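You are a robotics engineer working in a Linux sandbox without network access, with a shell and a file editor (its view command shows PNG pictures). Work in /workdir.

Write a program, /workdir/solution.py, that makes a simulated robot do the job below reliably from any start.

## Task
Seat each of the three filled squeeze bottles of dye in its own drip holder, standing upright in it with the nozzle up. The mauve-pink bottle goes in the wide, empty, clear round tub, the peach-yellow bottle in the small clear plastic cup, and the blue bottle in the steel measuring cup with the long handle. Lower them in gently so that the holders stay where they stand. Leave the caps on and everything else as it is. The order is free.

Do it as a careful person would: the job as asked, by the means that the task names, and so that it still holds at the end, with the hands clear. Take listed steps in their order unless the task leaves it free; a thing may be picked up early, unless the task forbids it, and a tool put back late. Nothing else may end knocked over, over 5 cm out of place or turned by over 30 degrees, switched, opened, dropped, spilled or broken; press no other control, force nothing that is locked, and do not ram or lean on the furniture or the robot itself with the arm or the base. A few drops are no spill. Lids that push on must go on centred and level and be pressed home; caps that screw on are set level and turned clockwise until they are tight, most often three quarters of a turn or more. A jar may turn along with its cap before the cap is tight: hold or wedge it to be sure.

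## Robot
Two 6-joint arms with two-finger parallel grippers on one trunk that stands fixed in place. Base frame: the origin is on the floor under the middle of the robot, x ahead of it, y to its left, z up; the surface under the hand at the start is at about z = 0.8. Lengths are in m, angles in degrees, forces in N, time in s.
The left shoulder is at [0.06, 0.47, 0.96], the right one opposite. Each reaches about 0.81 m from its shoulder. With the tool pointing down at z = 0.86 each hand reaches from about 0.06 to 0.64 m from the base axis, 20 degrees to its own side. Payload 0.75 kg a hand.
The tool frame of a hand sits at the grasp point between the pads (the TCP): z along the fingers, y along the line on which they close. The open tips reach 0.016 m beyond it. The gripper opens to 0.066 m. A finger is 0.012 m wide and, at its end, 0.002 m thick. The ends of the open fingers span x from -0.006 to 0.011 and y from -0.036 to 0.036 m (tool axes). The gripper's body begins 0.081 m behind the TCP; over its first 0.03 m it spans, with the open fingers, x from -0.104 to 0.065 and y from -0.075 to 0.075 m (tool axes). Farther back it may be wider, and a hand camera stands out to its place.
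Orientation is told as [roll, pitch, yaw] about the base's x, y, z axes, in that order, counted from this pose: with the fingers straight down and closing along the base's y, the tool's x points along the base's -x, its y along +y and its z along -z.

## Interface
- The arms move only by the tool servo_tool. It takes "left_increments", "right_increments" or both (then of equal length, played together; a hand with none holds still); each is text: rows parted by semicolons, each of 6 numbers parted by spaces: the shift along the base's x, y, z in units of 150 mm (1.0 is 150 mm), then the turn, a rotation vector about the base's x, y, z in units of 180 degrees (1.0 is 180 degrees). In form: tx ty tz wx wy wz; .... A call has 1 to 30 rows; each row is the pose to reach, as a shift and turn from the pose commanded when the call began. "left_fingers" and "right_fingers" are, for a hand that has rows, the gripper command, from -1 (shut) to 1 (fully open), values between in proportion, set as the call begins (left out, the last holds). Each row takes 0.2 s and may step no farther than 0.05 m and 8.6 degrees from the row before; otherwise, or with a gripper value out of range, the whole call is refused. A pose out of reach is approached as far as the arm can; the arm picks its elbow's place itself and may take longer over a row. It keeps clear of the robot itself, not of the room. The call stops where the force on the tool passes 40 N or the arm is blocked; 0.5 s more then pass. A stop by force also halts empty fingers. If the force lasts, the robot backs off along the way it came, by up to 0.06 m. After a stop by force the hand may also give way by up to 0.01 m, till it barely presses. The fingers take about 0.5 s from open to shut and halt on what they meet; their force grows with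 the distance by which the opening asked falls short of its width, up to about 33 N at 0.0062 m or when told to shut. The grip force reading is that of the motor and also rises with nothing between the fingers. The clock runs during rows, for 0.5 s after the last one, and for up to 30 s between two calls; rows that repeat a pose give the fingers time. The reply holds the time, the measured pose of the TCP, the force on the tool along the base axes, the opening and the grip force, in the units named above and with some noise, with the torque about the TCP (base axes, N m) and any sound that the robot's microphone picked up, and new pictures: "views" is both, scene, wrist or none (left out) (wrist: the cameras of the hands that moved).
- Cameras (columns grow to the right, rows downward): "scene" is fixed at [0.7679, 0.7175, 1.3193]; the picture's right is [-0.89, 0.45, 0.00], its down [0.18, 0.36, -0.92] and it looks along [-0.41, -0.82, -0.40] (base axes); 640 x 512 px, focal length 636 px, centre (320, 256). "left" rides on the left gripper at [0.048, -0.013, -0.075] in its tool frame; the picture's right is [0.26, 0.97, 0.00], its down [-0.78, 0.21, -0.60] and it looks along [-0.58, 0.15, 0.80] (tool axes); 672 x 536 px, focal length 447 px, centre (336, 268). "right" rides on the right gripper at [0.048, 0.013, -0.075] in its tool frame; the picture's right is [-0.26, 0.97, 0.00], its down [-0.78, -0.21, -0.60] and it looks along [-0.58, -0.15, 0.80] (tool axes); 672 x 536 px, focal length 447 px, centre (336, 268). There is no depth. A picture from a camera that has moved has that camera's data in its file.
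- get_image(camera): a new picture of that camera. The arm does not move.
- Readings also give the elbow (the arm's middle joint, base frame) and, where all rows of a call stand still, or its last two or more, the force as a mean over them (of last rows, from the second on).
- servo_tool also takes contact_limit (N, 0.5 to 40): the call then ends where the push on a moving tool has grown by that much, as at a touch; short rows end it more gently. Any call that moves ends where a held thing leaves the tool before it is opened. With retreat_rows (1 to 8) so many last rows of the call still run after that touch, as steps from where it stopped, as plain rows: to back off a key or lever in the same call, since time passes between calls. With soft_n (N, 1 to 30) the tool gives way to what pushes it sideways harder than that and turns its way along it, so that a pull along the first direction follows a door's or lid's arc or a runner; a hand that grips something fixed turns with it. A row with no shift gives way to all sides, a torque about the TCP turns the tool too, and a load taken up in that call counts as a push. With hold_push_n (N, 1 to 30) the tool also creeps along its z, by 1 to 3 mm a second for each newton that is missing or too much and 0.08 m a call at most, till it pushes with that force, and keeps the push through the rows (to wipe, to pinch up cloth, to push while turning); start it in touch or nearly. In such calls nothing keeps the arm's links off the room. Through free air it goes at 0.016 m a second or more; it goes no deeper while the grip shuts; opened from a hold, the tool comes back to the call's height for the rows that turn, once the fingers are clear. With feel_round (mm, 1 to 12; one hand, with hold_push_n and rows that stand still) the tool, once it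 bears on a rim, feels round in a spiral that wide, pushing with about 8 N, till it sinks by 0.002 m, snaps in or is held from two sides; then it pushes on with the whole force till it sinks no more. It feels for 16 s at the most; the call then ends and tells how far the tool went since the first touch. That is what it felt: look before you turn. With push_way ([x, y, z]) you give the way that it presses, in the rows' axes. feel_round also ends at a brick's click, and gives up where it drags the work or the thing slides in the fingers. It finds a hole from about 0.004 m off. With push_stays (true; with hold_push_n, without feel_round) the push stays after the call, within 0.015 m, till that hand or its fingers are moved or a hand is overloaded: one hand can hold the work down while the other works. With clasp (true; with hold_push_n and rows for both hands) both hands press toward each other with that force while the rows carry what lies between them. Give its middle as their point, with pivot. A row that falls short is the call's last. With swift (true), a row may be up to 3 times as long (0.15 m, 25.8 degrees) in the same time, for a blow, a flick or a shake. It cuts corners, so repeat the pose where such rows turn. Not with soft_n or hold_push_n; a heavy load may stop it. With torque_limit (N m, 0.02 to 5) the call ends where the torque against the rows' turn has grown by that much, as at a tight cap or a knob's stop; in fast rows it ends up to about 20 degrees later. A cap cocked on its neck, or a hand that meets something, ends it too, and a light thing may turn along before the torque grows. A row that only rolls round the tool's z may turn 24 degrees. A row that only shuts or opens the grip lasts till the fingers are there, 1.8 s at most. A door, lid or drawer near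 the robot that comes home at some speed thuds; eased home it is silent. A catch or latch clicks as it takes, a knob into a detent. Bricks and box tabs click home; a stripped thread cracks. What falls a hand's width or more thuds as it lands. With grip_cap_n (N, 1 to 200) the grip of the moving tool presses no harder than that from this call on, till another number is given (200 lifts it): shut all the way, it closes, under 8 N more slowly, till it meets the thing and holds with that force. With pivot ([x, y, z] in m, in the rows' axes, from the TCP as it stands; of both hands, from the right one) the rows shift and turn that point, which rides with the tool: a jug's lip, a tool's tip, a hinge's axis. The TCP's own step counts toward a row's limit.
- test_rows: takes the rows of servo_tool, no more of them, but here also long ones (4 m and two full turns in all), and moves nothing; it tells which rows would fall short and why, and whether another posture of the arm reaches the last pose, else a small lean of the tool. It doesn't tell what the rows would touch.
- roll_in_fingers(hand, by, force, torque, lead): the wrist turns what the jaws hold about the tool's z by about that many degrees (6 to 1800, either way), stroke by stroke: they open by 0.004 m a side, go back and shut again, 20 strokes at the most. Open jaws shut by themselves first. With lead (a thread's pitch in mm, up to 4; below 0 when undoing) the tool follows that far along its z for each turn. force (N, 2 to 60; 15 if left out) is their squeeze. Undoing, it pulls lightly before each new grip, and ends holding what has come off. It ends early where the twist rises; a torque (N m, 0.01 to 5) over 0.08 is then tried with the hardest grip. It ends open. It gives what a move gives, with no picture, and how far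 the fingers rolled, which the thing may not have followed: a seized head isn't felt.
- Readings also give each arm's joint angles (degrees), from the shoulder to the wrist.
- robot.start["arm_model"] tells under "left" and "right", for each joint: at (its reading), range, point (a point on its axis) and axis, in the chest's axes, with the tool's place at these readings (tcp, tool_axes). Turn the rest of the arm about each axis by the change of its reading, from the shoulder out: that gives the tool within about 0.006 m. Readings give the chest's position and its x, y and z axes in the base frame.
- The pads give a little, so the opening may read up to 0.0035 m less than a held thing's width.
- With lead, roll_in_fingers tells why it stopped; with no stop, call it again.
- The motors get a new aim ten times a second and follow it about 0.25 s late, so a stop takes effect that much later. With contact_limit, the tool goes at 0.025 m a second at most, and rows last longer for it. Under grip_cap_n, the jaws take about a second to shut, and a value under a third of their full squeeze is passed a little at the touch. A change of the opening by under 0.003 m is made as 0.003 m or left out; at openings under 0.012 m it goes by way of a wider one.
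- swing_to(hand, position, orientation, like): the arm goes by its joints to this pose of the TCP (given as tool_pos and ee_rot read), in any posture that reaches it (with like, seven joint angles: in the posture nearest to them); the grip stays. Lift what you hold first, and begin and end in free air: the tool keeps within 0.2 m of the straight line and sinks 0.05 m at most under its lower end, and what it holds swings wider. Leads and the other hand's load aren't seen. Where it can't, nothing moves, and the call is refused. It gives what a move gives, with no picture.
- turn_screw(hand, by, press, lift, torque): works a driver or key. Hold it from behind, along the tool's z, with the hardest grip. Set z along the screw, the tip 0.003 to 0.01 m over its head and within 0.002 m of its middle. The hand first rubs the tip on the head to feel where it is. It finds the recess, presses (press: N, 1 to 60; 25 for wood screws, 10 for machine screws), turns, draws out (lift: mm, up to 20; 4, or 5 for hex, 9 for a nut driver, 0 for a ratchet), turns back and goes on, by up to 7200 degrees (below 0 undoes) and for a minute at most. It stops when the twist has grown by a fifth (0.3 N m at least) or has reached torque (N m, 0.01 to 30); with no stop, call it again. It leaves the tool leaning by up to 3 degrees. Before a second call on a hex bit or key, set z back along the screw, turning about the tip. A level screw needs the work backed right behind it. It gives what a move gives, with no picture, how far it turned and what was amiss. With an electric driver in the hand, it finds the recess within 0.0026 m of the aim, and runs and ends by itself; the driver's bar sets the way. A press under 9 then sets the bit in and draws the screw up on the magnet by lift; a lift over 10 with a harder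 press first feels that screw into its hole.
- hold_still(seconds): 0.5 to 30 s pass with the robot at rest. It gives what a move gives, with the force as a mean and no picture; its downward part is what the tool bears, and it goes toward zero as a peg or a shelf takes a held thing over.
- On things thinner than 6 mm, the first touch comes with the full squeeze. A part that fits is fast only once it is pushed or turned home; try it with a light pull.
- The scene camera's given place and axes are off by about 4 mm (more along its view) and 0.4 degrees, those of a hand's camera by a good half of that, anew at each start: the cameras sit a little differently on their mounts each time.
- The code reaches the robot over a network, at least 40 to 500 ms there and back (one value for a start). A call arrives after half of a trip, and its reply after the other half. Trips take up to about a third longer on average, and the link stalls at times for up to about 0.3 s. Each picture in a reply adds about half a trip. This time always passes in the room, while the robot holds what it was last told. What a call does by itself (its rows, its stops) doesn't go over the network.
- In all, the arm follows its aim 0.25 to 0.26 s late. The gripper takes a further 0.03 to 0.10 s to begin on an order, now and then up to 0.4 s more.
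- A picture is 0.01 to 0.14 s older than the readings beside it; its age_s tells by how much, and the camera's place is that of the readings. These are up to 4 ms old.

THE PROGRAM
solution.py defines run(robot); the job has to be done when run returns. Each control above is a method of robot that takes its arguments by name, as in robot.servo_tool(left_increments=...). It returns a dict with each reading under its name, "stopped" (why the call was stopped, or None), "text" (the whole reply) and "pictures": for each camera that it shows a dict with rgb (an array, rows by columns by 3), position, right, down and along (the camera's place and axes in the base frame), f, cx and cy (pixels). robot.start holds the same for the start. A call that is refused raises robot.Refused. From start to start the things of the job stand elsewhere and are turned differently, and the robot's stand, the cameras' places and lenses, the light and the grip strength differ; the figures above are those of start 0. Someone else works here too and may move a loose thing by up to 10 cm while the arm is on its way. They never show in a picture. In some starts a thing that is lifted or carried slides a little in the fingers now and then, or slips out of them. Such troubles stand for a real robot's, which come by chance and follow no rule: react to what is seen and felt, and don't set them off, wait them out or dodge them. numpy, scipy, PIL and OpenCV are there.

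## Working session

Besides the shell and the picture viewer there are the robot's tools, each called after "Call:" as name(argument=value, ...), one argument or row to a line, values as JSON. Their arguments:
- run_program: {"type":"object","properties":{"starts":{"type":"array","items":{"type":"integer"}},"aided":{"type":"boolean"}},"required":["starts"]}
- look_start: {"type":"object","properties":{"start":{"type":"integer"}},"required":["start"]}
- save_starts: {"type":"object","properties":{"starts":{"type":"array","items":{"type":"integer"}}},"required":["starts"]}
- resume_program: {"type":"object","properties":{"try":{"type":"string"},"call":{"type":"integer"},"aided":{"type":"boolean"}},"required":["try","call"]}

Start 0 reads:
clock: 0.0
left_tool_pos: [0.3087, 0.1746, 1.1124]
left_ee_rot: [0.5, 0.3, -0.1]
left_force: [0.3, -0.3, 0.4]
left_wrist_torque: [0.01, 0.03, -0.03]
left_finger_gap: 0.066
left_finger_force: 0.1
left_joint angles: [49.9, 6.8, 0.0, 71.4, -0.1, 102.4, 49.8]
left_elbow: [0.121, 0.3981, 1.2509]
right_tool_pos: [0.2799, -0.0774, 1.1201]
right_ee_rot: [-0.5, 0.3, 0.2]
right_force: [-0.4, 0.0, -0.3]
right_wrist_torque: [-0.01, 0.02, -0.03]
right_finger_gap: 0.066
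right_finger_force: 0.2
right_joint angles: [60.7, 22.9, 0.0, 46.3, 0.1, 111.4, 60.5]
right_elbow: [0.1439, -0.32, 1.213]
chest position: [-0.0001, 0.0001, 0.96]
chest axes: [[1.0, 0.0, 0.0], [0.0, 1.0, 0.0], [0.0, 0.0, 1.0]]
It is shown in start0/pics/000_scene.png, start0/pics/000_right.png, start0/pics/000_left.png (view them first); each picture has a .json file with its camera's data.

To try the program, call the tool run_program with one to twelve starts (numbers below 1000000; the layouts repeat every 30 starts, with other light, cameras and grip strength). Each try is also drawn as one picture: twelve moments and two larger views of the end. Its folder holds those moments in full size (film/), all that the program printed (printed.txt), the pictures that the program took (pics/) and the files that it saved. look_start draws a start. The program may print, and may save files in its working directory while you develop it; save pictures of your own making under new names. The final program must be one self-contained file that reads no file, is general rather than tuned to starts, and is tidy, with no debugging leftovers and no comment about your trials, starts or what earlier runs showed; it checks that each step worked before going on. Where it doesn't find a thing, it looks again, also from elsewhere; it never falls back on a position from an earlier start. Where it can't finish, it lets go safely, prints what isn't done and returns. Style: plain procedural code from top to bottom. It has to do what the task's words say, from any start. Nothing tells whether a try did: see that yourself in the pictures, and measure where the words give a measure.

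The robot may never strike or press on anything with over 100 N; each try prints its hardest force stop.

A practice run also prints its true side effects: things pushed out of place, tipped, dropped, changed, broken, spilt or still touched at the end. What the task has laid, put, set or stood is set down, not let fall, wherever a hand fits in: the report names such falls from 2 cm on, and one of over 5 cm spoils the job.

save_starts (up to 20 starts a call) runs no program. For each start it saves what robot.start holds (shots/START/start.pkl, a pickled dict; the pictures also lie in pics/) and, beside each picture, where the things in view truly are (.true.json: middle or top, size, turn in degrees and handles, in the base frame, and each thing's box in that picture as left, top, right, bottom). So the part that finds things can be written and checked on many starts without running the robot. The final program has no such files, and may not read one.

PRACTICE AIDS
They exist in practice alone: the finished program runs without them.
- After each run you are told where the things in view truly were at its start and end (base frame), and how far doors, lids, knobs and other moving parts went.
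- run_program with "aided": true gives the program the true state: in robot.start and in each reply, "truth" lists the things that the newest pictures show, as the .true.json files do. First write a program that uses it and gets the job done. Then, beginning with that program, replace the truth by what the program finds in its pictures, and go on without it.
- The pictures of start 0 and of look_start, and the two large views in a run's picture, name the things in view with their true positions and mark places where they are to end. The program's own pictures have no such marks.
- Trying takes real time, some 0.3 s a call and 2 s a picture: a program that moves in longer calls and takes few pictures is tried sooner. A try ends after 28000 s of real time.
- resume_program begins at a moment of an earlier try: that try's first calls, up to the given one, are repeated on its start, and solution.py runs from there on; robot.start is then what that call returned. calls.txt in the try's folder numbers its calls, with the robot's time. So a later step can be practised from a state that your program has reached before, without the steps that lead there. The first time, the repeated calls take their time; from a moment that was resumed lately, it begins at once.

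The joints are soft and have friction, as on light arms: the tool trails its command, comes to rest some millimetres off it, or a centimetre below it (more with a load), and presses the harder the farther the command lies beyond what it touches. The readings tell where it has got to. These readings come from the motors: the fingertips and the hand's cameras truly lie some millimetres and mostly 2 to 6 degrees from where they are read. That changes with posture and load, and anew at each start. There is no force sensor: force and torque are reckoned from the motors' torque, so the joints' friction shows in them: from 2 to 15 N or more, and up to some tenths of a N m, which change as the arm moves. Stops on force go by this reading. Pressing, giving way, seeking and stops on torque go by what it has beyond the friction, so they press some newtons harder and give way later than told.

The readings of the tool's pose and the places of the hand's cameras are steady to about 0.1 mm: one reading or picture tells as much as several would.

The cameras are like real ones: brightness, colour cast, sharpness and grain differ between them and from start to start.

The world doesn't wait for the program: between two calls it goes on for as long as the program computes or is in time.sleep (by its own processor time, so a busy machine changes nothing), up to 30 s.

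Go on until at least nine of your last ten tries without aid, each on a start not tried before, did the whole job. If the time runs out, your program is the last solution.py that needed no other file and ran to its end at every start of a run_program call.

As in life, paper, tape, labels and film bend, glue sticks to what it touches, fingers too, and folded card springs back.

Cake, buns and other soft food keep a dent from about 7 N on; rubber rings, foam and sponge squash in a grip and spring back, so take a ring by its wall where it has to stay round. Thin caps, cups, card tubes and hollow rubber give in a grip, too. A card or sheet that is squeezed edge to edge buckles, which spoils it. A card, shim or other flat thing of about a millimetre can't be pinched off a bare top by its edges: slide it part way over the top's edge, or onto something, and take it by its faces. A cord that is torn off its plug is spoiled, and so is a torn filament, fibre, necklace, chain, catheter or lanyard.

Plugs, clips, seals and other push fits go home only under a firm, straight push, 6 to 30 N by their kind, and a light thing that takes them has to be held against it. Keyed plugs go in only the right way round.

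```bash
cd /workdir; ls -laR . | head -50; cat start0/pics/*.json; nproc; free -g; python3 -V; pip list 2>/dev/null
```

```text
.:
total 16
drwxr-xr-x  4 agent agent 4096 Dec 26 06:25 .
drwxr-xr-x 22 root  root  4096 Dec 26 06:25 ..
drwxr-xr-x  2 agent agent 4096 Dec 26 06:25 pics
drwxr-xr-x  3 agent agent 4096 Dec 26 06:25 start0

./pics:
total 8
drwxr-xr-x 2 agent agent 4096 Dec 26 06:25 .
drwxr-xr-x 4 agent agent 4096 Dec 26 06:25 ..

./start0:
total 12
drwxr-xr-x 3 agent agent 4096 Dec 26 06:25 .
drwxr-xr-x 4 agent agent 4096 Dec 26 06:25 ..
drwxr-xr-x 2 agent agent 4096 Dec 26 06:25 pics

./start0/pics:
total 1484
drwxr-xr-x 2 agent agent   4096 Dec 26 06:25 .
drwxr-xr-x 3 agent agent   4096 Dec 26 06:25 ..
-rw-r--r-- 1 agent agent    197 Jan  1  1970 000_left.json
-rw-r--r-- 1 agent agent 496828 Jan  1  1970 000_left.png
-rw-r--r-- 1 agent agent    200 Jan  1  1970 000_right.json
-rw-r--r-- 1 agent agent 495571 Jan  1  1970 000_right.png
-rw-r--r-- 1 agent agent    197 Jan  1  1970 000_scene.json
-rw-r--r-- 1 agent agent 499881 Jan  1  1970 000_scene.png
{"position": [0.2622, 0.1619, 1.1882], "right": [-0.2534, 0.9673, 0.0097], "down": [0.7802, 0.1985, 0.5933], "along": [0.5719, 0.158, -0.8049], "f": 447.2, "cx": 336.0, "cy": 268.0, "age_s": 0.035}{"position": [0.2339, -0.065, 1.1965], "right": [0.2549, 0.9669, -0.0102], "down": [0.7799, -0.1993, 0.5934], "along": [0.5717, -0.1591, -0.8049], "f": 447.2, "cx": 336.0, "cy": 268.0, "age_s": 0.022}{"position": [0.7679, 0.7175, 1.3193], "right": [-0.8921, 0.4518, 0.0], "down": [0.1812, 0.3578, -0.916], "along": [-0.4139, -0.8172, -0.4011], "f": 635.6, "cx": 320.0, "cy": 256.0, "age_s": 0.024}2
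               total        used        free      shared  buff/cache   available
Mem:               3           0           3           0           0           3
Swap:              0           0           0
Python 3.13.15
```

View /workdir/start0/pics/000_scene.png

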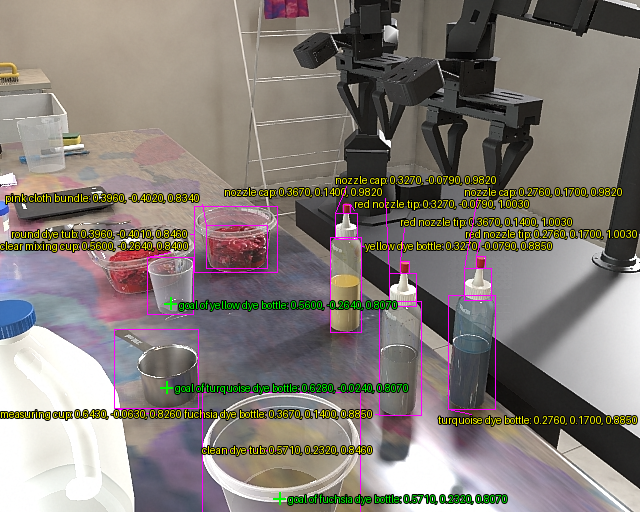

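View /workdir/start0/pics/000_right.png

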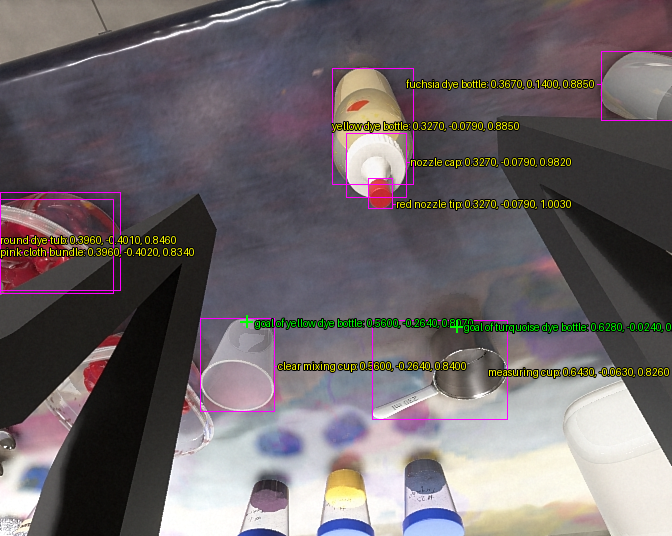

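View /workdir/start0/pics/000_left.png

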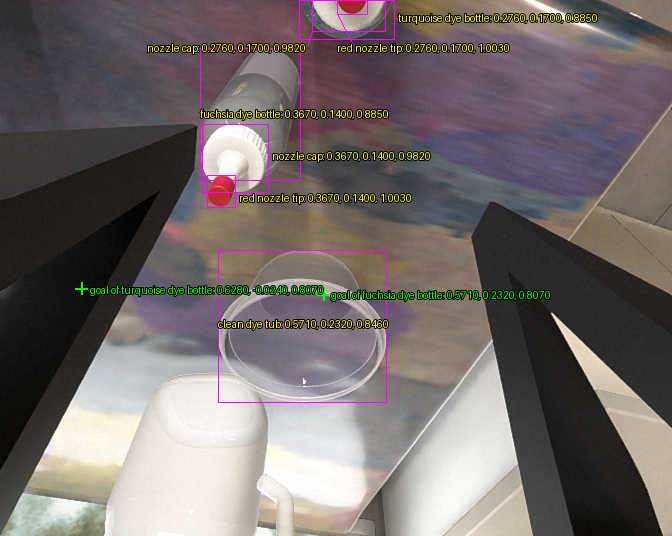

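Call:
save_starts(
  starts=[0,1,2,3,4,5,6,7,8,9,10,11,12,13,14,15,16,17,18,19],
)

```text
shots/0: start.pkl, pics/000_scene.true.json, pics/000_right.true.json, pics/000_left.true.json
shots/1: start.pkl, pics/000_scene.true.json, pics/000_right.true.json, pics/000_left.true.json
shots/2: start.pkl, pics/000_scene.true.json, pics/000_right.true.json, pics/000_left.true.json
shots/3: start.pkl, pics/000_scene.true.json, pics/000_right.true.json, pics/000_left.true.json
shots/4: start.pkl, pics/000_scene.true.json, pics/000_right.true.json, pics/000_left.true.json
shots/5: start.pkl, pics/000_scene.true.json, pics/000_right.true.json, pics/000_left.true.json
shots/6: start.pkl, pics/000_scene.true.json, pics/000_right.true.json, pics/000_left.true.json
shots/7: start.pkl, pics/000_scene.true.json, pics/000_right.true.json, pics/000_left.true.json
shots/8: start.pkl, pics/000_scene.true.json, pics/000_right.true.json, pics/000_left.true.json
shots/9: start.pkl, pics/000_scene.true.json, pics/000_right.true.json, pics/000_left.true.json
shots/10: start.pkl, pics/000_scene.true.json, pics/000_right.true.json, pics/000_left.true.json
shots/11: start.pkl, pics/000_scene.true.json, pics/000_right.true.json, pics/000_left.true.json
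shots/12: start.pkl, pics/000_scene.true.json, pics/000_right.true.json, pics/000_left.true.json
shots/13: start.pkl, pics/000_scene.true.json, pics/000_right.true.json, pics/000_left.true.json
shots/14: start.pkl, pics/000_scene.true.json, pics/000_right.true.json, pics/000_left.true.json
shots/15: start.pkl, pics/000_scene.true.json, pics/000_right.true.json, pics/000_left.true.json
shots/16: start.pkl, pics/000_scene.true.json, pics/000_right.true.json, pics/000_left.true.json
shots/17: start.pkl, pics/000_scene.true.json, pics/000_right.true.json, pics/000_left.true.json
shots/18: start.pkl, pics/000_scene.true.json, pics/000_right.true.json, pics/000_left.true.json
shots/19: start.pkl, pics/000_scene.true.json, pics/000_right.true.json, pics/000_left.true.json
```

```bash
cd /workdir; ls -la shots/0 shots/0/pics; cat shots/0/pics/000_scene.true.json; echo; python3 -c "
import pickle
s=pickle.load(open('shots/0/start.pkl','rb'))
for k,v in s.items():
    if k=='pictures':
        for c,p in v.items(): print(c,{a:(b if a!='rgb' else b.shape) for a,b in p.items()})
    else: print(k,':',v)
import numpy,scipy,cv2,PIL
print(numpy.__version__,scipy.__version__,cv2.__version__,PIL.__version__)
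"; python3 -c "import matplotlib" ; python3 -c "import torch"; which gcc g++ cc
```

```text
shots/0:
total 3088
drwxr-xr-x  3 agent agent    4096 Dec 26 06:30 .
drwxr-xr-x 22 agent agent    4096 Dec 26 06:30 ..
drwxr-xr-x  2 agent agent    4096 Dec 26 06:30 pics
-rw-r--r--  1 agent agent 3148824 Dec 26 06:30 start.pkl

shots/0/pics:
total 1492
drwxr-xr-x 2 agent agent   4096 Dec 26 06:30 .
drwxr-xr-x 3 agent agent   4096 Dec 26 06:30 ..
-rw-r--r-- 1 agent agent    197 Jan  1  1970 000_left.json
-rw-r--r-- 1 agent agent 505770 Jan  1  1970 000_left.png
-rw-r--r-- 1 agent agent   2321 Jan  1  1970 000_left.true.json
-rw-r--r-- 1 agent agent    200 Jan  1  1970 000_right.json
-rw-r--r-- 1 agent agent 502467 Jan  1  1970 000_right.png
-rw-r--r-- 1 agent agent   2354 Jan  1  1970 000_right.true.json
-rw-r--r-- 1 agent agent    197 Jan  1  1970 000_scene.json
-rw-r--r-- 1 agent agent 480942 Jan  1  1970 000_scene.png
-rw-r--r-- 1 agent agent   2534 Jan  1  1970 000_scene.true.json
{"time_s": 0.0, "things": [{"name": "yellow dye bottle", "centre": [0.327, -0.079, 0.885], "size": [0.049, 0.049, 0.17], "yaw": -119.0, "tilt": 0, "foot_top_z": [0.8, 0.97], "box": [330, 237, 361, 332]}, {"name": "clear mixing cup", "centre": [0.56, -0.264, 0.84], "size": [0.074, 0.074, 0.08], "yaw": -92.0, "tilt": 0, "foot_top_z": [0.8, 0.88], "box": [147, 257, 193, 314]}, {"name": "fuchsia dye bottle", "centre": [0.367, 0.14, 0.885], "size": [0.049, 0.049, 0.17], "yaw": -95.0, "tilt": 0, "foot_top_z": [0.8, 0.97], "box": [379, 301, 421, 415]}, {"name": "clean dye tub", "centre": [0.571, 0.232, 0.846], "size": [0.147, 0.147, 0.092], "yaw": 16.0, "tilt": 0, "foot_top_z": [0.8, 0.892], "box": [202, 392, 360, 512]}, {"name": "turquoise dye bottle", "centre": [0.276, 0.17, 0.885], "size": [0.049, 0.049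, 0.17], "yaw": 30.0, "tilt": 0, "foot_top_z": [0.8, 0.97], "box": [448, 295, 495, 409]}, {"name": "measuring cup", "centre": [0.643, -0.063, 0.826], "size": [0.165, 0.078, 0.052], "yaw": -69.0, "tilt": 0, "foot_top_z": [0.8, 0.852], "handles": [[0.661, -0.109, 0.85]], "box": [114, 329, 198, 408]}, {"name": "red nozzle tip", "centre": [0.276, 0.17, 1.003], "size": [0.01, 0.01, 0.012], "yaw": 30.0, "tilt": 0, "foot_top_z": [0.997, 1.009], "box": [476, 256, 485, 268]}, {"name": "red nozzle tip", "centre": [0.327, -0.079, 1.003], "size": [0.01, 0.01, 0.012], "yaw": -119.0, "tilt": 0, "foot_top_z": [0.997, 1.009], "box": [343, 204, 350, 213]}, {"name": "red nozzle tip", "centre": [0.367, 0.14, 1.003], "size": [0.01, 0.01, 0.012], "yaw": -95.0, "tilt": 0, "foot_top_z": [0.997, 1.009], "box": [400, 261, 409, 273]}, {"name": "nozzle cap", "centre": [0.276, 0.17, 0.982], "size": [0.032, 0.032, 0.047], "yaw": 30.0, "tilt": 0, "foot_top_z": [0.958, 1.005], "box": [464, 268, 491, 300]}, {"name": "nozzle cap", "centre": [0.367, 0.14, 0.982], "size": [0.032, 0.032, 0.047], "yaw": -95.0, "tilt": 0, "foot_top_z": [0.958, 1.005], "box": [389, 273, 416, 306]}, {"name": "nozzle cap", "centre": [0.327, -0.079, 0.982], "size": [0.032, 0.032, 0.047], "yaw": -119.0, "tilt": 0, "foot_top_z": [0.958, 1.005], "box": [335, 213, 357, 239]}, {"name": "round dye tub", "centre": [0.396, -0.401, 0.846], "size": [0.147, 0.147, 0.092], "yaw": -80.0, "tilt": 0, "foot_top_z": [0.8, 0.892], "box": [194, 206, 277, 272]}, {"name": "pink cloth bundle", "centre": [0.396, -0.402, 0.834], "corners": [[0.451, -0.424, 0.85], [0.413, -0.343, 0.841], [0.339, -0.392, 0.832], [0.4, -0.46, 0.84]], "top_z": 0.863, "box": [206, 225, 267, 268]}]}
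stopped : None
text : clock: 0.0
left_tool_pos: [0.3087, 0.1746, 1.1124]
left_ee_rot: [0.5, 0.3, -0.1]
left_force: [0.3, -0.3, 0.4]
left_wrist_torque: [0.01, 0.03, -0.03]
left_finger_gap: 0.066
left_finger_force: 0.1
left_joint angles: [49.9, 6.8, 0.0, 71.4, -0.1, 102.4, 49.8]
left_elbow: [0.121, 0.3981, 1.2509]
right_tool_pos: [0.2799, -0.0774, 1.1201]
right_ee_rot: [-0.5, 0.3, 0.2]
right_force: [-0.4, 0.0, -0.3]
right_wrist_torque: [-0.01, 0.02, -0.03]
right_finger_gap: 0.066
right_finger_force: 0.2
right_joint angles: [60.7, 22.9, 0.0, 46.3, 0.1, 111.4, 60.5]
right_elbow: [0.1439, -0.32, 1.213]
chest position: [-0.0001, 0.0001, 0.96]
chest axes: [[1.0, 0.0, 0.0], [0.0, 1.0, 0.0], [0.0, 0.0, 1.0]]
clock : 0.0
left_tool_pos : [0.3087, 0.1746, 1.1124]
left_ee_rot : [0.5, 0.3, -0.1]
left_force : [0.3, -0.3, 0.4]
left_wrist_torque : [0.01, 0.03, -0.03]
left_finger_gap : 0.066
left_finger_force : 0.1
left_joint angles : [49.9, 6.8, 0.0, 71.4, -0.1, 102.4, 49.8]
left_elbow : [0.121, 0.3981, 1.2509]
right_tool_pos : [0.2799, -0.0774, 1.1201]
right_ee_rot : [-0.5, 0.3, 0.2]
right_force : [-0.4, 0.0, -0.3]
right_wrist_torque : [-0.01, 0.02, -0.03]
right_finger_gap : 0.066
right_finger_force : 0.2
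right_joint angles : [60.7, 22.9, 0.0, 46.3, 0.1, 111.4, 60.5]
right_elbow : [0.1439, -0.32, 1.213]
chest position : [-0.0001, 0.0001, 0.96]
chest axes : [[1.0, 0.0, 0.0], [0.0, 1.0, 0.0], [0.0, 0.0, 1.0]]
scene {'position': array([0.7679, 0.7175, 1.3193]), 'right': array([-0.8921,  0.4518,  0.    ]), 'down': array([ 0.1812,  0.3578, -0.916 ]), 'along': array([-0.4139, -0.8172, -0.4011]), 'f': 635.6, 'cx': 320.0, 'cy': 256.0, 'age_s': 0.024, 'rgb': (512, 640, 3)}
right {'position': array([ 0.2339, -0.065 ,  1.1965]), 'right': array([ 0.2549,  0.9669, -0.0102]), 'down': array([ 0.7799, -0.1993,  0.5934]), 'along': array([ 0.5717, -0.1591, -0.8049]), 'f': 447.2, 'cx': 336.0, 'cy': 268.0, 'age_s': 0.022, 'rgb': (536, 672, 3)}
left {'position': array([0.2622, 0.1619, 1.1882]), 'right': array([-0.2534,  0.9673,  0.0097]), 'down': array([0.7802, 0.1985, 0.5933]), 'along': array([ 0.5719,  0.158 , -0.8049]), 'f': 447.2, 'cx': 336.0, 'cy': 268.0, 'age_s': 0.035, 'rgb': (536, 672, 3)}
arm_model : {'left': {'at': [49.92, 6.8, 0.0, 71.39, -0.05, 102.43, 49.8], 'range': [[-175.0, 175.0], [-104.0, 70.0], [0.0, 0.0], [2.0, 178.0], [-175.0, 175.0], [-105.0, 126.0], [-175.0, 175.0]], 'point': [[0.06, 0.47, -0.048], [0.06, 0.47, 0.0], [0.06, 0.47, 0.0], [0.1209, 0.3976, 0.2908], [0.247, 0.2478, 0.3318], [0.31, 0.1729, 0.3523], [0.3093, 0.1738, 0.2475]], 'axis': [[0.0, 0.0, -1.0], [0.7652, 0.6438, 0.0], [0.0, 0.0, 0.0], [0.7652, 0.6438, 0.0], [-0.6302, 0.749, -0.2047], [0.765, 0.644, 0.0009], [0.0062, -0.0088, 0.9999]], 'slides': [False, False, False, False, False, False, False], 'tcp': [0.3088, 0.1747, 0.1525], 'tool_axes': [[-1.0, 0.0011, 0.0054], [0.0012, 1.0, 0.0088], [-0.0054, 0.0088, -0.9999]]}, 'right': {'at': [60.71, 22.87, 0.0, 46.29, 0.07, 111.44, 60.54], 'range': [[-175.0, 175.0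], [-104.0, 70.0], [0.0, 0.0], [2.0, 178.0], [-175.0, 175.0], [-105.0, 126.0], [-175.0, 175.0]], 'point': [[0.06, -0.47, -0.0481], [0.06, -0.47, 0.0], [0.06, -0.47, 0.0], [0.1439, -0.3205, 0.2533], [0.2353, -0.1574, 0.3244], [0.2811, -0.0759, 0.36], [0.2804, -0.0768, 0.2552]], 'axis': [[0.0, 0.0, 1.0], [-0.8721, 0.4892, 0.0], [0.0, 0.0, 0.0], [-0.8721, 0.4892, 0.0], [0.4573, 0.8151, 0.3556], [-0.8724, 0.4889, 0.0012], [-0.0062, -0.0086, -0.9999]], 'slides': [False, False, False, False, False, False, False], 'tcp': [0.2799, -0.0776, 0.1602], 'tool_axes': [[-1.0, -0.0027, 0.0054], [-0.0027, 1.0, -0.0086], [-0.0054, -0.0086, -0.9999]]}}
2.3.5 1.16.1 4.12.0 12.3.0Traceback (most recent call last):
  File "<string>", line 1, in <module>
    import matplotlib
ModuleNotFoundError: No module named 'matplotlib'
Traceback (most recent call last):
  File "<string>", line 1, in <module>
    import torch
ModuleNotFoundError: No module named 'torch'
which: no gcc in (/usr/local/sbin:/usr/local/bin:/usr/sbin:/usr/bin:/sbin:/bin)
which: no g++ in (/usr/local/sbin:/usr/local/bin:/usr/sbin:/usr/bin:/sbin:/bin)
which: no cc in (/usr/local/sbin:/usr/local/bin:/usr/sbin:/usr/bin:/sbin:/bin)
```

```bash
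cd /workdir; mkdir -p dev view; cat > dev/summ.py <<'E'
import json,pickle,sys,glob
import numpy as np
for s in map(int,sys.argv[1:]):
    st=pickle.load(open(f'shots/{s}/start.pkl','rb'))
    T={}
    for c in ['scene','left','right']:
        for t in json.load(open(f'shots/{s}/pics/000_{c}.true.json'))['things']:
            if t['name'] in('red nozzle tip','nozzle cap'):continue
            T.setdefault(t['name'],[t,''])[1]+=c[0]
    print('==',s,st['left_tool_pos'],st['right_tool_pos'],st['left_ee_rot'],st['scene']['position'] if 'scene' in st else st['pictures']['scene']['position'],st['chest position'])
    for n in sorted(T):
        t,c=T[n]
        print('   %-22s'%n,t['centre'],t.get('size'),t.get('yaw'),t.get('foot_top_z'),c)
E
python3 dev/summ.py $(seq 0 19); python3 -c "
import pickle
s=pickle.load(open('shots/0/start.pkl','rb'));print(s.keys())"
```

```text
== 0 [0.3087, 0.1746, 1.1124] [0.2799, -0.0774, 1.1201] [0.5, 0.3, -0.1] [0.7679 0.7175 1.3193] [-0.0001, 0.0001, 0.96]
   clean dye tub          [0.571, 0.232, 0.846] [0.147, 0.147, 0.092] 16.0 [0.8, 0.892] slr
   clear mixing cup       [0.56, -0.264, 0.84] [0.074, 0.074, 0.08] -92.0 [0.8, 0.88] slr
   fuchsia dye bottle     [0.367, 0.14, 0.885] [0.049, 0.049, 0.17] -95.0 [0.8, 0.97] slr
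   measuring cup          [0.643, -0.063, 0.826] [0.165, 0.078, 0.052] -69.0 [0.8, 0.852] slr
   pink cloth bundle      [0.396, -0.402, 0.834] None None None slr
   round dye tub          [0.396, -0.401, 0.846] [0.147, 0.147, 0.092] -80.0 [0.8, 0.892] slr
   turquoise dye bottle   [0.276, 0.17, 0.885] [0.049, 0.049, 0.17] 30.0 [0.8, 0.97] slr
   yellow dye bottle      [0.327, -0.079, 0.885] [0.049, 0.049, 0.17] -119.0 [0.8, 0.97] slr
== 1 [0.272, 0.1023, 1.0883] [0.2676, -0.1107, 1.1201] [0.5, 0.2, 0.0] [0.7499 0.754  1.3619] [-0.0001, -0.0001, 0.96]
   clean dye tub          [0.542, 0.305, 0.846] [0.147, 0.147, 0.092] 27.0 [0.8, 0.892] slr
   clear mixing cup       [0.528, -0.219, 0.84] [0.074, 0.074, 0.08] 68.0 [0.8, 0.88] slr
   fuchsia dye bottle     [0.488, 0.142, 0.885] [0.049, 0.049, 0.17] 101.0 [0.8, 0.97] slr
   measuring cup          [0.413, -0.06, 0.826] [0.165, 0.078, 0.052] -168.0 [0.8, 0.852] slr
   turquoise dye bottle   [0.411, 0.068, 0.885] [0.049, 0.049, 0.17] 100.0 [0.8, 0.97] slr
   yellow dye bottle      [0.391, -0.317, 0.885] [0.049, 0.049, 0.17] 169.0 [0.8, 0.97] slr
== 2 [0.2734, 0.0981, 1.1218] [0.27, -0.1073, 1.1183] [0.6, 0.4, -0.1] [ 0.7194 -0.7234  1.3714] [0.0, 0.0001, 0.9599]
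   clean dye tub          [0.543, 0.174, 0.846] [0.147, 0.147, 0.092] 91.0 [0.8, 0.892] slr
   clear mixing cup       [0.589, -0.256, 0.84] [0.074, 0.074, 0.08] -2.0 [0.8, 0.88] slr
   fuchsia dye bottle     [0.337, 0.144, 0.885] [0.049, 0.049, 0.17] 75.0 [0.8, 0.97] slr
   measuring cup          [0.588, -0.007, 0.826] [0.165, 0.078, 0.052] -103.0 [0.8, 0.852] slr
   pink cloth bundle      [0.396, -0.402, 0.834] None None None slr
   round dye tub          [0.396, -0.401, 0.846] [0.147, 0.147, 0.092] -80.0 [0.8, 0.892] slr
   turquoise dye bottle   [0.303, 0.064, 0.885] [0.049, 0.049, 0.17] 56.0 [0.8, 0.97] slr
   yellow dye bottle      [0.32, -0.071, 0.885] [0.049, 0.049, 0.17] 24.0 [0.8, 0.97] slr
== 3 [0.3099, 0.172, 1.0881] [0.2628, -0.1224, 1.0881] [0.6, 0.5, -0.1] [ 0.2899 -0.8014  1.2372] [-0.0, -0.0, 0.9599]
   clean dye tub          [0.624, 0.312, 0.846] [0.147, 0.147, 0.092] -84.0 [0.8, 0.892] slr
   clear mixing cup       [0.577, -0.237, 0.84] [0.074, 0.074, 0.08] -131.0 [0.8, 0.88] slr
   fuchsia dye bottle     [0.348, 0.31, 0.885] [0.049, 0.049, 0.17] -10.0 [0.8, 0.97] slr
   measuring cup          [0.568, 0.04, 0.826] [0.165, 0.078, 0.052] 140.0 [0.8, 0.852] slr
   pink cloth bundle      [0.446, -0.402, 0.834] None None None slr
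   round dye tub          [0.446, -0.401, 0.846] [0.147, 0.147, 0.092] -80.0 [0.8, 0.892] slr
   turquoise dye bottle   [0.369, -0.022, 0.885] [0.049, 0.049, 0.17] -70.0 [0.8, 0.97] slr
   yellow dye bottle      [0.392, -0.229, 0.885] [0.049, 0.049, 0.17] -13.0 [0.8, 0.97] slr
== 4 [0.3963, 0.47, 1.0826] [0.3416, -0.2418, 1.0884] [0.0, 0.6, 0.2] [0.8359 0.7821 1.3944] [0.0002, 0.0001, 0.9599]
   clean dye tub          [0.539, 0.181, 0.846] [0.147, 0.147, 0.092] -1.0 [0.8, 0.892] slr
   clear mixing cup       [0.541, -0.358, 0.84] [0.074, 0.074, 0.08] -85.0 [0.8, 0.88] slr
   fuchsia dye bottle     [0.275, 0.046, 0.885] [0.049, 0.049, 0.17] -150.0 [0.8, 0.97] slr
   measuring cup          [0.549, -0.141, 0.826] [0.165, 0.078, 0.052] 35.0 [0.8, 0.852] slr
   pink cloth bundle      [0.396, -0.502, 0.834] None None None slr
   red cloth bundle       [0.581, -0.504, 0.827] None None None slr
   round dye tub          [0.396, -0.501, 0.846] [0.147, 0.147, 0.092] -80.0 [0.8, 0.892] slr
   square dye tub         [0.581, -0.504, 0.838] [0.152, 0.167, 0.075] -86.0 [0.8, 0.875] slr
   turquoise dye bottle   [0.307, -0.091, 0.885] [0.049, 0.049, 0.17] 89.0 [0.8, 0.97] slr
   yellow dye bottle      [0.4, -0.351, 0.885] [0.049, 0.049, 0.17] 169.0 [0.8, 0.97] slr
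== 5 [0.2661, 0.1157, 1.0881] [0.2661, -0.1165, 1.0876] [0.5, 0.3, 0.0] [ 0.7806 -0.6921  1.2877] [-0.0003, 0.0, 0.9599]
   clean dye tub          [0.526, 0.158, 0.846] [0.147, 0.147, 0.092] 101.0 [0.8, 0.892] slr
   clear mixing cup       [0.421, -0.15, 0.84] [0.074, 0.074, 0.08] 8.0 [0.8, 0.88] slr
   fuchsia dye bottle     [0.481, 0.336, 0.885] [0.049, 0.049, 0.17] -55.0 [0.8, 0.97] slr
   measuring cup          [0.576, -0.044, 0.826] [0.165, 0.078, 0.052] 28.0 [0.8, 0.852] slr
   pink cloth bundle      [0.446, -0.402, 0.834] None None None slr
   round dye tub          [0.446, -0.401, 0.846] [0.147, 0.147, 0.092] -80.0 [0.8, 0.892] slr
   turquoise dye bottle   [0.331, 0.168, 0.885] [0.049, 0.049, 0.17] 139.0 [0.8, 0.97] slr
   yellow dye bottle      [0.325, -0.245, 0.885] [0.049, 0.049, 0.17] 12.0 [0.8, 0.971] slr
== 6 [0.3104, 0.1716, 1.0889] [0.2746, -0.0932, 1.0883] [0.5, 0.3, 0.0] [ 0.9743 -0.9868  1.5099] [-0.0, -0.0, 0.96]
   clean dye tub          [0.615, 0.271, 0.846] [0.147, 0.147, 0.092] -3.0 [0.8, 0.892] slr
   clear mixing cup       [0.579, -0.284, 0.84] [0.074, 0.074, 0.08] 21.0 [0.8, 0.88] slr
   fuchsia dye bottle     [0.35, 0.243, 0.885] [0.049, 0.049, 0.17] 111.0 [0.8, 0.97] slr
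   measuring cup          [0.687, -0.119, 0.826] [0.165, 0.078, 0.052] -63.0 [0.8, 0.852] slr
   turquoise dye bottle   [0.527, 0.074, 0.885] [0.049, 0.049, 0.17] 68.0 [0.8, 0.97] slr
   yellow dye bottle      [0.442, -0.139, 0.885] [0.049, 0.049, 0.17] 149.0 [0.8, 0.97] slr
== 7 [0.2852, 0.0549, 1.0873] [0.2818, -0.756, 1.0851] [0.7, 0.3, -0.1] [ 0.9573 -1.0143  1.3387] [-0.0002, -0.0, 0.96]
   clean dye tub          [0.578, 0.144, 0.846] [0.147, 0.147, 0.092] -11.0 [0.8, 0.892] slr
   clear mixing cup       [0.597, -0.287, 0.84] [0.074, 0.074, 0.08] -73.0 [0.8, 0.88] slr
   fuchsia dye bottle     [0.45, 0.145, 0.885] [0.049, 0.049, 0.17] 81.0 [0.8, 0.97] slr
   measuring cup          [0.549, -0.097, 0.826] [0.165, 0.078, 0.052] 28.0 [0.8, 0.852] slr
   pink cloth bundle      [0.396, -0.502, 0.834] None None None slr
   round dye tub          [0.396, -0.501, 0.846] [0.147, 0.147, 0.092] -80.0 [0.8, 0.892] slr
   teaspoon               [0.61, -0.76, 0.807] [0.14, 0.029, 0.014] -5.0 [0.8, 0.814] slr
   turquoise dye bottle   [0.376, -0.031, 0.885] [0.049, 0.049, 0.17] 78.0 [0.8, 0.97] slr
   yellow dye bottle      [0.5, -0.348, 0.885] [0.049, 0.049, 0.17] 86.0 [0.8, 0.97] slr
== 8 [0.2839, 0.0617, 1.0866] [0.3413, -0.242, 1.0892] [0.7, 0.4, -0.1] [0.825  0.6828 1.3056] [-0.0001, -0.0, 0.9599]
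   clean dye tub          [0.544, 0.082, 0.846] [0.147, 0.147, 0.092] 18.0 [0.8, 0.892] slr
   clear mixing cup       [0.584, -0.311, 0.84] [0.074, 0.074, 0.08] 33.0 [0.8, 0.88] slr
   fuchsia dye bottle     [0.473, 0.246, 0.885] [0.049, 0.049, 0.17] -92.0 [0.8, 0.97] slr
   measuring cup          [0.59, -0.137, 0.826] [0.165, 0.078, 0.052] -154.0 [0.8, 0.852] slr
   pink cloth bundle      [0.396, -0.502, 0.834] None None None slr
   red cloth bundle       [0.581, -0.504, 0.827] None None None slr
   round dye tub          [0.396, -0.501, 0.846] [0.147, 0.147, 0.092] -80.0 [0.8, 0.892] slr
   square dye tub         [0.581, -0.504, 0.838] [0.152, 0.167, 0.075] -86.0 [0.8, 0.875] slr
   turquoise dye bottle   [0.376, -0.17, 0.885] [0.049, 0.049, 0.17] -153.0 [0.8, 0.97] slr
   yellow dye bottle      [0.416, -0.309, 0.885] [0.049, 0.049, 0.17] -69.0 [0.8, 0.97] slr
== 9 [0.2785, 0.0837, 1.0874] [0.344, -0.2386, 1.0884] [0.7, 0.4, 0.0] [0.8629 0.6388 1.2776] [0.0, 0.0, 0.96]
   clean dye tub          [0.435, 0.117, 0.846] [0.147, 0.147, 0.092] 27.0 [0.8, 0.892] slr
   clear mixing cup       [0.445, -0.313, 0.84] [0.074, 0.074, 0.08] 90.0 [0.8, 0.88] slr
   fuchsia dye bottle     [0.381, 0.261, 0.885] [0.049, 0.049, 0.17] 77.0 [0.8, 0.97] slr
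   measuring cup          [0.59, -0.1, 0.826] [0.165, 0.078, 0.052] 84.0 [0.8, 0.852] slr
   pink cloth bundle      [0.396, -0.452, 0.834] None None None slr
   red cloth bundle       [0.581, -0.454, 0.827] None None None slr
   round dye tub          [0.396, -0.451, 0.846] [0.147, 0.147, 0.092] -80.0 [0.8, 0.892] slr
   square dye tub         [0.581, -0.454, 0.838] [0.152, 0.167, 0.075] -86.0 [0.8, 0.875] slr
   turquoise dye bottle   [0.382, -0.033, 0.885] [0.049, 0.049, 0.17] 91.0 [0.8, 0.97] slr
   yellow dye bottle      [0.393, -0.185, 0.885] [0.049, 0.049, 0.17] -96.0 [0.8, 0.97] slr
== 10 [0.2817, 0.0706, 1.0876] [0.2891, -0.2051, 1.1248] [0.6, 0.3, -0.1] [ 0.9943 -1.0154  1.3853] [0.0001, 0.0, 0.9601]
   clean dye tub          [0.547, 0.099, 0.846] [0.147, 0.147, 0.092] -169.0 [0.8, 0.892] slr
   clear mixing cup       [0.554, -0.305, 0.84] [0.074, 0.074, 0.08] -168.0 [0.8, 0.88] slr
   fuchsia dye bottle     [0.474, 0.228, 0.885] [0.049, 0.049, 0.17] -160.0 [0.8, 0.97] slr
   measuring cup          [0.535, -0.135, 0.826] [0.165, 0.078, 0.052] -176.0 [0.8, 0.852] slr
   pink cloth bundle      [0.446, -0.502, 0.834] None None None slr
   round dye tub          [0.446, -0.501, 0.846] [0.147, 0.147, 0.092] -80.0 [0.8, 0.892] slr
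   turquoise dye bottle   [0.346, 0.035, 0.885] [0.049, 0.049, 0.17] 43.0 [0.8, 0.97] slr
   yellow dye bottle      [0.344, -0.287, 0.885] [0.049, 0.049, 0.17] -55.0 [0.8, 0.97] slr
== 11 [0.315, 0.1619, 1.0881] [0.3106, -0.1705, 1.1176] [0.6, 0.4, -0.1] [0.8987 0.6943 1.2595] [0.0001, -0.0001, 0.96]
   clean dye tub          [0.579, 0.24, 0.846] [0.147, 0.147, 0.092] 14.0 [0.8, 0.892] slr
   clear mixing cup       [0.605, -0.255, 0.84] [0.074, 0.074, 0.08] 88.0 [0.8, 0.88] slr
   fuchsia dye bottle     [0.341, 0.242, 0.885] [0.049, 0.049, 0.17] -9.0 [0.8, 0.97] slr
   measuring cup          [0.5, -0.117, 0.826] [0.165, 0.078, 0.052] -46.0 [0.8, 0.852] slr
   pink cloth bundle      [0.396, -0.502, 0.834] None None None slr
   round dye tub          [0.396, -0.501, 0.846] [0.147, 0.147, 0.092] -80.0 [0.8, 0.892] slr
   turquoise dye bottle   [0.382, 0.057, 0.885] [0.049, 0.049, 0.17] 180.0 [0.8, 0.97] slr
   yellow dye bottle      [0.344, -0.26, 0.885] [0.049, 0.049, 0.17] -117.0 [0.8, 0.97] slr
== 12 [0.2872, 0.0441, 1.0866] [0.3917, -0.2931, 1.0885] [0.8, 0.4, -0.1] [0.6472 0.7631 1.1539] [-0.0003, 0.0001, 0.9601]
   clean dye tub          [0.66, 0.141, 0.846] [0.147, 0.147, 0.092] -106.0 [0.8, 0.892] slr
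   clear mixing cup       [0.674, -0.32, 0.84] [0.074, 0.074, 0.08] 83.0 [0.8, 0.88] slr
   fuchsia dye bottle     [0.483, 0.11, 0.885] [0.049, 0.049, 0.17] 136.0 [0.8, 0.97] slr
   measuring cup          [0.764, -0.154, 0.826] [0.165, 0.078, 0.052] 5.0 [0.8, 0.852] slr
   pink cloth bundle      [0.496, -0.502, 0.834] None None None slr
   red cloth bundle       [0.681, -0.505, 0.827] None None None slr
   round dye tub          [0.496, -0.501, 0.846] [0.147, 0.147, 0.092] -80.0 [0.8, 0.892] slr
   square dye tub         [0.681, -0.504, 0.838] [0.152, 0.167, 0.075] -86.0 [0.8, 0.875] slr
   turquoise dye bottle   [0.56, -0.058, 0.885] [0.049, 0.049, 0.17] -7.0 [0.8, 0.97] slr
   yellow dye bottle      [0.439, -0.286, 0.885] [0.049, 0.049, 0.17] -131.0 [0.8, 0.97] slr
== 13 [0.2735, 0.0973, 1.088] [0.276, -0.0889, 1.0879] [0.7, 0.4, 0.0] [0.999  0.4341 1.311 ] [-0.0, -0.0002, 0.9599]
   clean dye tub          [0.574, 0.112, 0.846] [0.147, 0.147, 0.092] -90.0 [0.8, 0.892] slr
   clear mixing cup       [0.498, -0.202, 0.84] [0.074, 0.074, 0.08] 7.0 [0.8, 0.88] slr
   fuchsia dye bottle     [0.386, 0.246, 0.885] [0.049, 0.049, 0.17] 58.0 [0.8, 0.97] slr
   measuring cup          [0.426, -0.064, 0.826] [0.165, 0.078, 0.052] 33.0 [0.8, 0.852] slr
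   pink cloth bundle      [0.396, -0.402, 0.834] None None None slr
   round dye tub          [0.396, -0.401, 0.846] [0.147, 0.147, 0.092] -80.0 [0.8, 0.892] slr
   turquoise dye bottle   [0.288, 0.115, 0.885] [0.049, 0.049, 0.17] 43.0 [0.8, 0.97] slr
   yellow dye bottle      [0.284, -0.196, 0.885] [0.049, 0.049, 0.17] 24.0 [0.8, 0.97] slr
== 14 [0.2639, 0.1215, 1.0883] [0.3059, -0.1789, 1.1393] [0.5, 0.3, -0.1] [ 0.909  -1.0104  1.437 ] [0.0001, -0.0001, 0.9602]
   clean dye tub          [0.603, 0.261, 0.846] [0.147, 0.147, 0.092] 161.0 [0.8, 0.892] slr
   clear mixing cup       [0.553, -0.274, 0.84] [0.074, 0.074, 0.08] 163.0 [0.8, 0.88] slr
   fuchsia dye bottle     [0.439, 0.243, 0.885] [0.049, 0.049, 0.17] 54.0 [0.8, 0.97] slr
   measuring cup          [0.465, -0.069, 0.826] [0.165, 0.078, 0.052] 65.0 [0.8, 0.852] slr
   pink cloth bundle      [0.446, -0.452, 0.834] None None None slr
   round dye tub          [0.446, -0.451, 0.846] [0.147, 0.147, 0.092] -80.0 [0.8, 0.892] slr
   turquoise dye bottle   [0.32, -0.037, 0.885] [0.049, 0.049, 0.17] -109.0 [0.8, 0.97] slr
   yellow dye bottle      [0.462, -0.262, 0.885] [0.049, 0.049, 0.17] 81.0 [0.8, 0.97] slr
== 15 [0.2813, 0.0729, 1.088] [0.3162, -0.1599, 1.0881] [0.6, 0.3, 0.0] [ 0.6865 -0.8131  1.3503] [-0.0002, 0.0001, 0.9602]
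   clean dye tub          [0.56, 0.093, 0.846] [0.147, 0.147, 0.092] -126.0 [0.8, 0.892] slr
   clear mixing cup       [0.597, -0.317, 0.84] [0.074, 0.074, 0.08] -56.0 [0.8, 0.88] slr
   fuchsia dye bottle     [0.403, 0.122, 0.885] [0.049, 0.049, 0.17] 147.0 [0.8, 0.97] slr
   measuring cup          [0.623, -0.135, 0.826] [0.165, 0.078, 0.052] 6.0 [0.8, 0.852] slr
   pink cloth bundle      [0.446, -0.502, 0.834] None None None slr
   round dye tub          [0.446, -0.501, 0.846] [0.147, 0.147, 0.092] -80.0 [0.8, 0.892] slr
   turquoise dye bottle   [0.399, 0.042, 0.885] [0.049, 0.049, 0.17] 31.0 [0.8, 0.97] slr
   yellow dye bottle      [0.435, -0.241, 0.885] [0.049, 0.049, 0.17] 64.0 [0.8, 0.97] slr
== 16 [0.3078, 0.1751, 1.0884] [0.2644, -0.1193, 1.0879] [0.4, 0.5, -0.1] [0.4543 0.9366 1.1648] [-0.0, 0.0, 0.96]
   clean dye tub          [0.528, 0.308, 0.846] [0.147, 0.147, 0.092] 16.0 [0.8, 0.892] slr
   clear mixing cup       [0.53, -0.236, 0.84] [0.074, 0.074, 0.08] 134.0 [0.8, 0.88] slr
   fuchsia dye bottle     [0.292, 0.355, 0.885] [0.049, 0.049, 0.17] -109.0 [0.8, 0.97] slr
   measuring cup          [0.487, 0.01, 0.826] [0.165, 0.078, 0.052] 76.0 [0.8, 0.852] slr
   pink cloth bundle      [0.396, -0.402, 0.834] None None None slr
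   round dye tub          [0.396, -0.401, 0.846] [0.147, 0.147, 0.092] -80.0 [0.8, 0.892] slr
   turquoise dye bottle   [0.337, 0.041, 0.885] [0.049, 0.049, 0.17] -122.0 [0.8, 0.97] slr
   yellow dye bottle      [0.396, -0.237, 0.885] [0.049, 0.049, 0.17] 11.0 [0.8, 0.97] slr
== 17 [0.273, 0.0984, 1.0887] [0.2453, -0.6648, 1.1249] [0.5, 0.3, 0.0] [1.0128 0.5426 1.3932] [-0.0001, 0.0, 0.96]
   clean dye tub          [0.577, 0.224, 0.846] [0.147, 0.147, 0.092] -180.0 [0.8, 0.892] slr
   clear mixing cup       [0.651, -0.359, 0.84] [0.074, 0.074, 0.08] -5.0 [0.8, 0.88] slr
   fuchsia dye bottle     [0.452, 0.277, 0.885] [0.049, 0.049, 0.17] -135.0 [0.8, 0.97] slr
   measuring cup          [0.487, -0.152, 0.826] [0.165, 0.078, 0.052] -87.0 [0.8, 0.852] slr
   pink cloth bundle      [0.446, -0.502, 0.834] None None None slr
   round dye tub          [0.446, -0.501, 0.846] [0.147, 0.147, 0.092] -80.0 [0.8, 0.892] slr
   turquoise dye bottle   [0.343, 0.071, 0.885] [0.049, 0.049, 0.17] 133.0 [0.8, 0.97] slr
   yellow dye bottle      [0.536, -0.293, 0.885] [0.049, 0.049, 0.17] 73.0 [0.8, 0.97] slr
== 18 [0.3432, 0.2393, 1.0882] [0.2794, -0.0778, 1.0872] [0.5, 0.5, 0.0] [ 1.0671 -0.401   1.3143] [0.0002, 0.0001, 0.96]
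   clean dye tub          [0.573, 0.331, 0.846] [0.147, 0.147, 0.092] 70.0 [0.8, 0.892] slr
   clear mixing cup       [0.639, -0.145, 0.84] [0.074, 0.074, 0.08] -11.0 [0.8, 0.88] slr
   fuchsia dye bottle     [0.377, 0.224, 0.885] [0.049, 0.049, 0.17] -28.0 [0.8, 0.97] slr
   measuring cup          [0.513, -0.032, 0.826] [0.165, 0.078, 0.052] -82.0 [0.8, 0.852] slr
   pink cloth bundle      [0.446, -0.402, 0.834] None None None slr
   round dye tub          [0.446, -0.401, 0.846] [0.147, 0.147, 0.092] -80.0 [0.8, 0.892] slr
   turquoise dye bottle   [0.326, 0.131, 0.885] [0.049, 0.049, 0.17] -138.0 [0.8, 0.97] slr
   yellow dye bottle      [0.375, -0.104, 0.885] [0.049, 0.049, 0.17] 165.0 [0.8, 0.97] slr
== 19 [0.2706, 0.105, 1.0881] [0.276, -0.0893, 1.0879] [0.6, 0.3, -0.1] [ 0.7327 -0.736   1.2406] [-0.0001, -0.0, 0.9602]
   clean dye tub          [0.566, 0.159, 0.846] [0.147, 0.147, 0.092] 151.0 [0.8, 0.892] slr
   clear mixing cup       [0.694, -0.138, 0.84] [0.074, 0.074, 0.08] -21.0 [0.8, 0.88] slr
   fuchsia dye bottle     [0.345, 0.368, 0.885] [0.049, 0.049, 0.17] 155.0 [0.8, 0.97] slr
   measuring cup          [0.445, -0.106, 0.826] [0.165, 0.078, 0.052] 176.0 [0.8, 0.852] slr
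   pink cloth bundle      [0.446, -0.402, 0.834] None None None slr
   round dye tub          [0.446, -0.401, 0.846] [0.147, 0.147, 0.092] -80.0 [0.8, 0.892] slr
   turquoise dye bottle   [0.43, -0.01, 0.885] [0.049, 0.049, 0.17] -35.0 [0.8, 0.97] slr
   yellow dye bottle      [0.322, -0.215, 0.885] [0.049, 0.049, 0.17] -29.0 [0.8, 0.97] slr
dict_keys(['stopped', 'text', 'clock', 'left_tool_pos', 'left_ee_rot', 'left_force', 'left_wrist_torque', 'left_finger_gap', 'left_finger_force', 'left_joint angles', 'left_elbow', 'right_tool_pos', 'right_ee_rot', 'right_force', 'right_wrist_torque', 'right_finger_gap', 'right_finger_force', 'right_joint angles', 'right_elbow', 'chest position', 'chest axes', 'pictures', 'arm_model'])
```

```bash
cd /workdir; cat > dev/mont.py <<'E'
import cv2,sys,numpy as np
def mont(files,out,cols,scale=1.0,labels=None):
    ims=[]
    for i,f in enumerate(files):
        im=cv2.imread(f) if isinstance(f,str) else f
        im=cv2.resize(im,(int(672*scale),int(536*scale)),interpolation=cv2.INTER_AREA)
        cv2.putText(im,labels[i] if labels else (f[-28:] if isinstance(f,str) else str(i)),(4,14),0,0.45,(0,255,0),1)
        ims.append(im)
    while len(ims)%cols: ims.append(ims[0]*0)
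    cv2.imwrite(out,np.vstack([np.hstack(ims[i:i+cols]) for i in range(0,len(ims),cols)]))
if __name__=='__main__':
    mont(sys.argv[4:],sys.argv[1],int(sys.argv[2]),float(sys.argv[3]))
E
python3 dev/mont.py view/a.png 3 0.95 shots/{1,2,3,4,5,6,7,8,9}/pics/000_scene.png
python3 dev/mont.py view/b.png 3 0.95 shots/{1,2,3}/pics/000_{scene,right,left}.png
```

```text
(no output)
```

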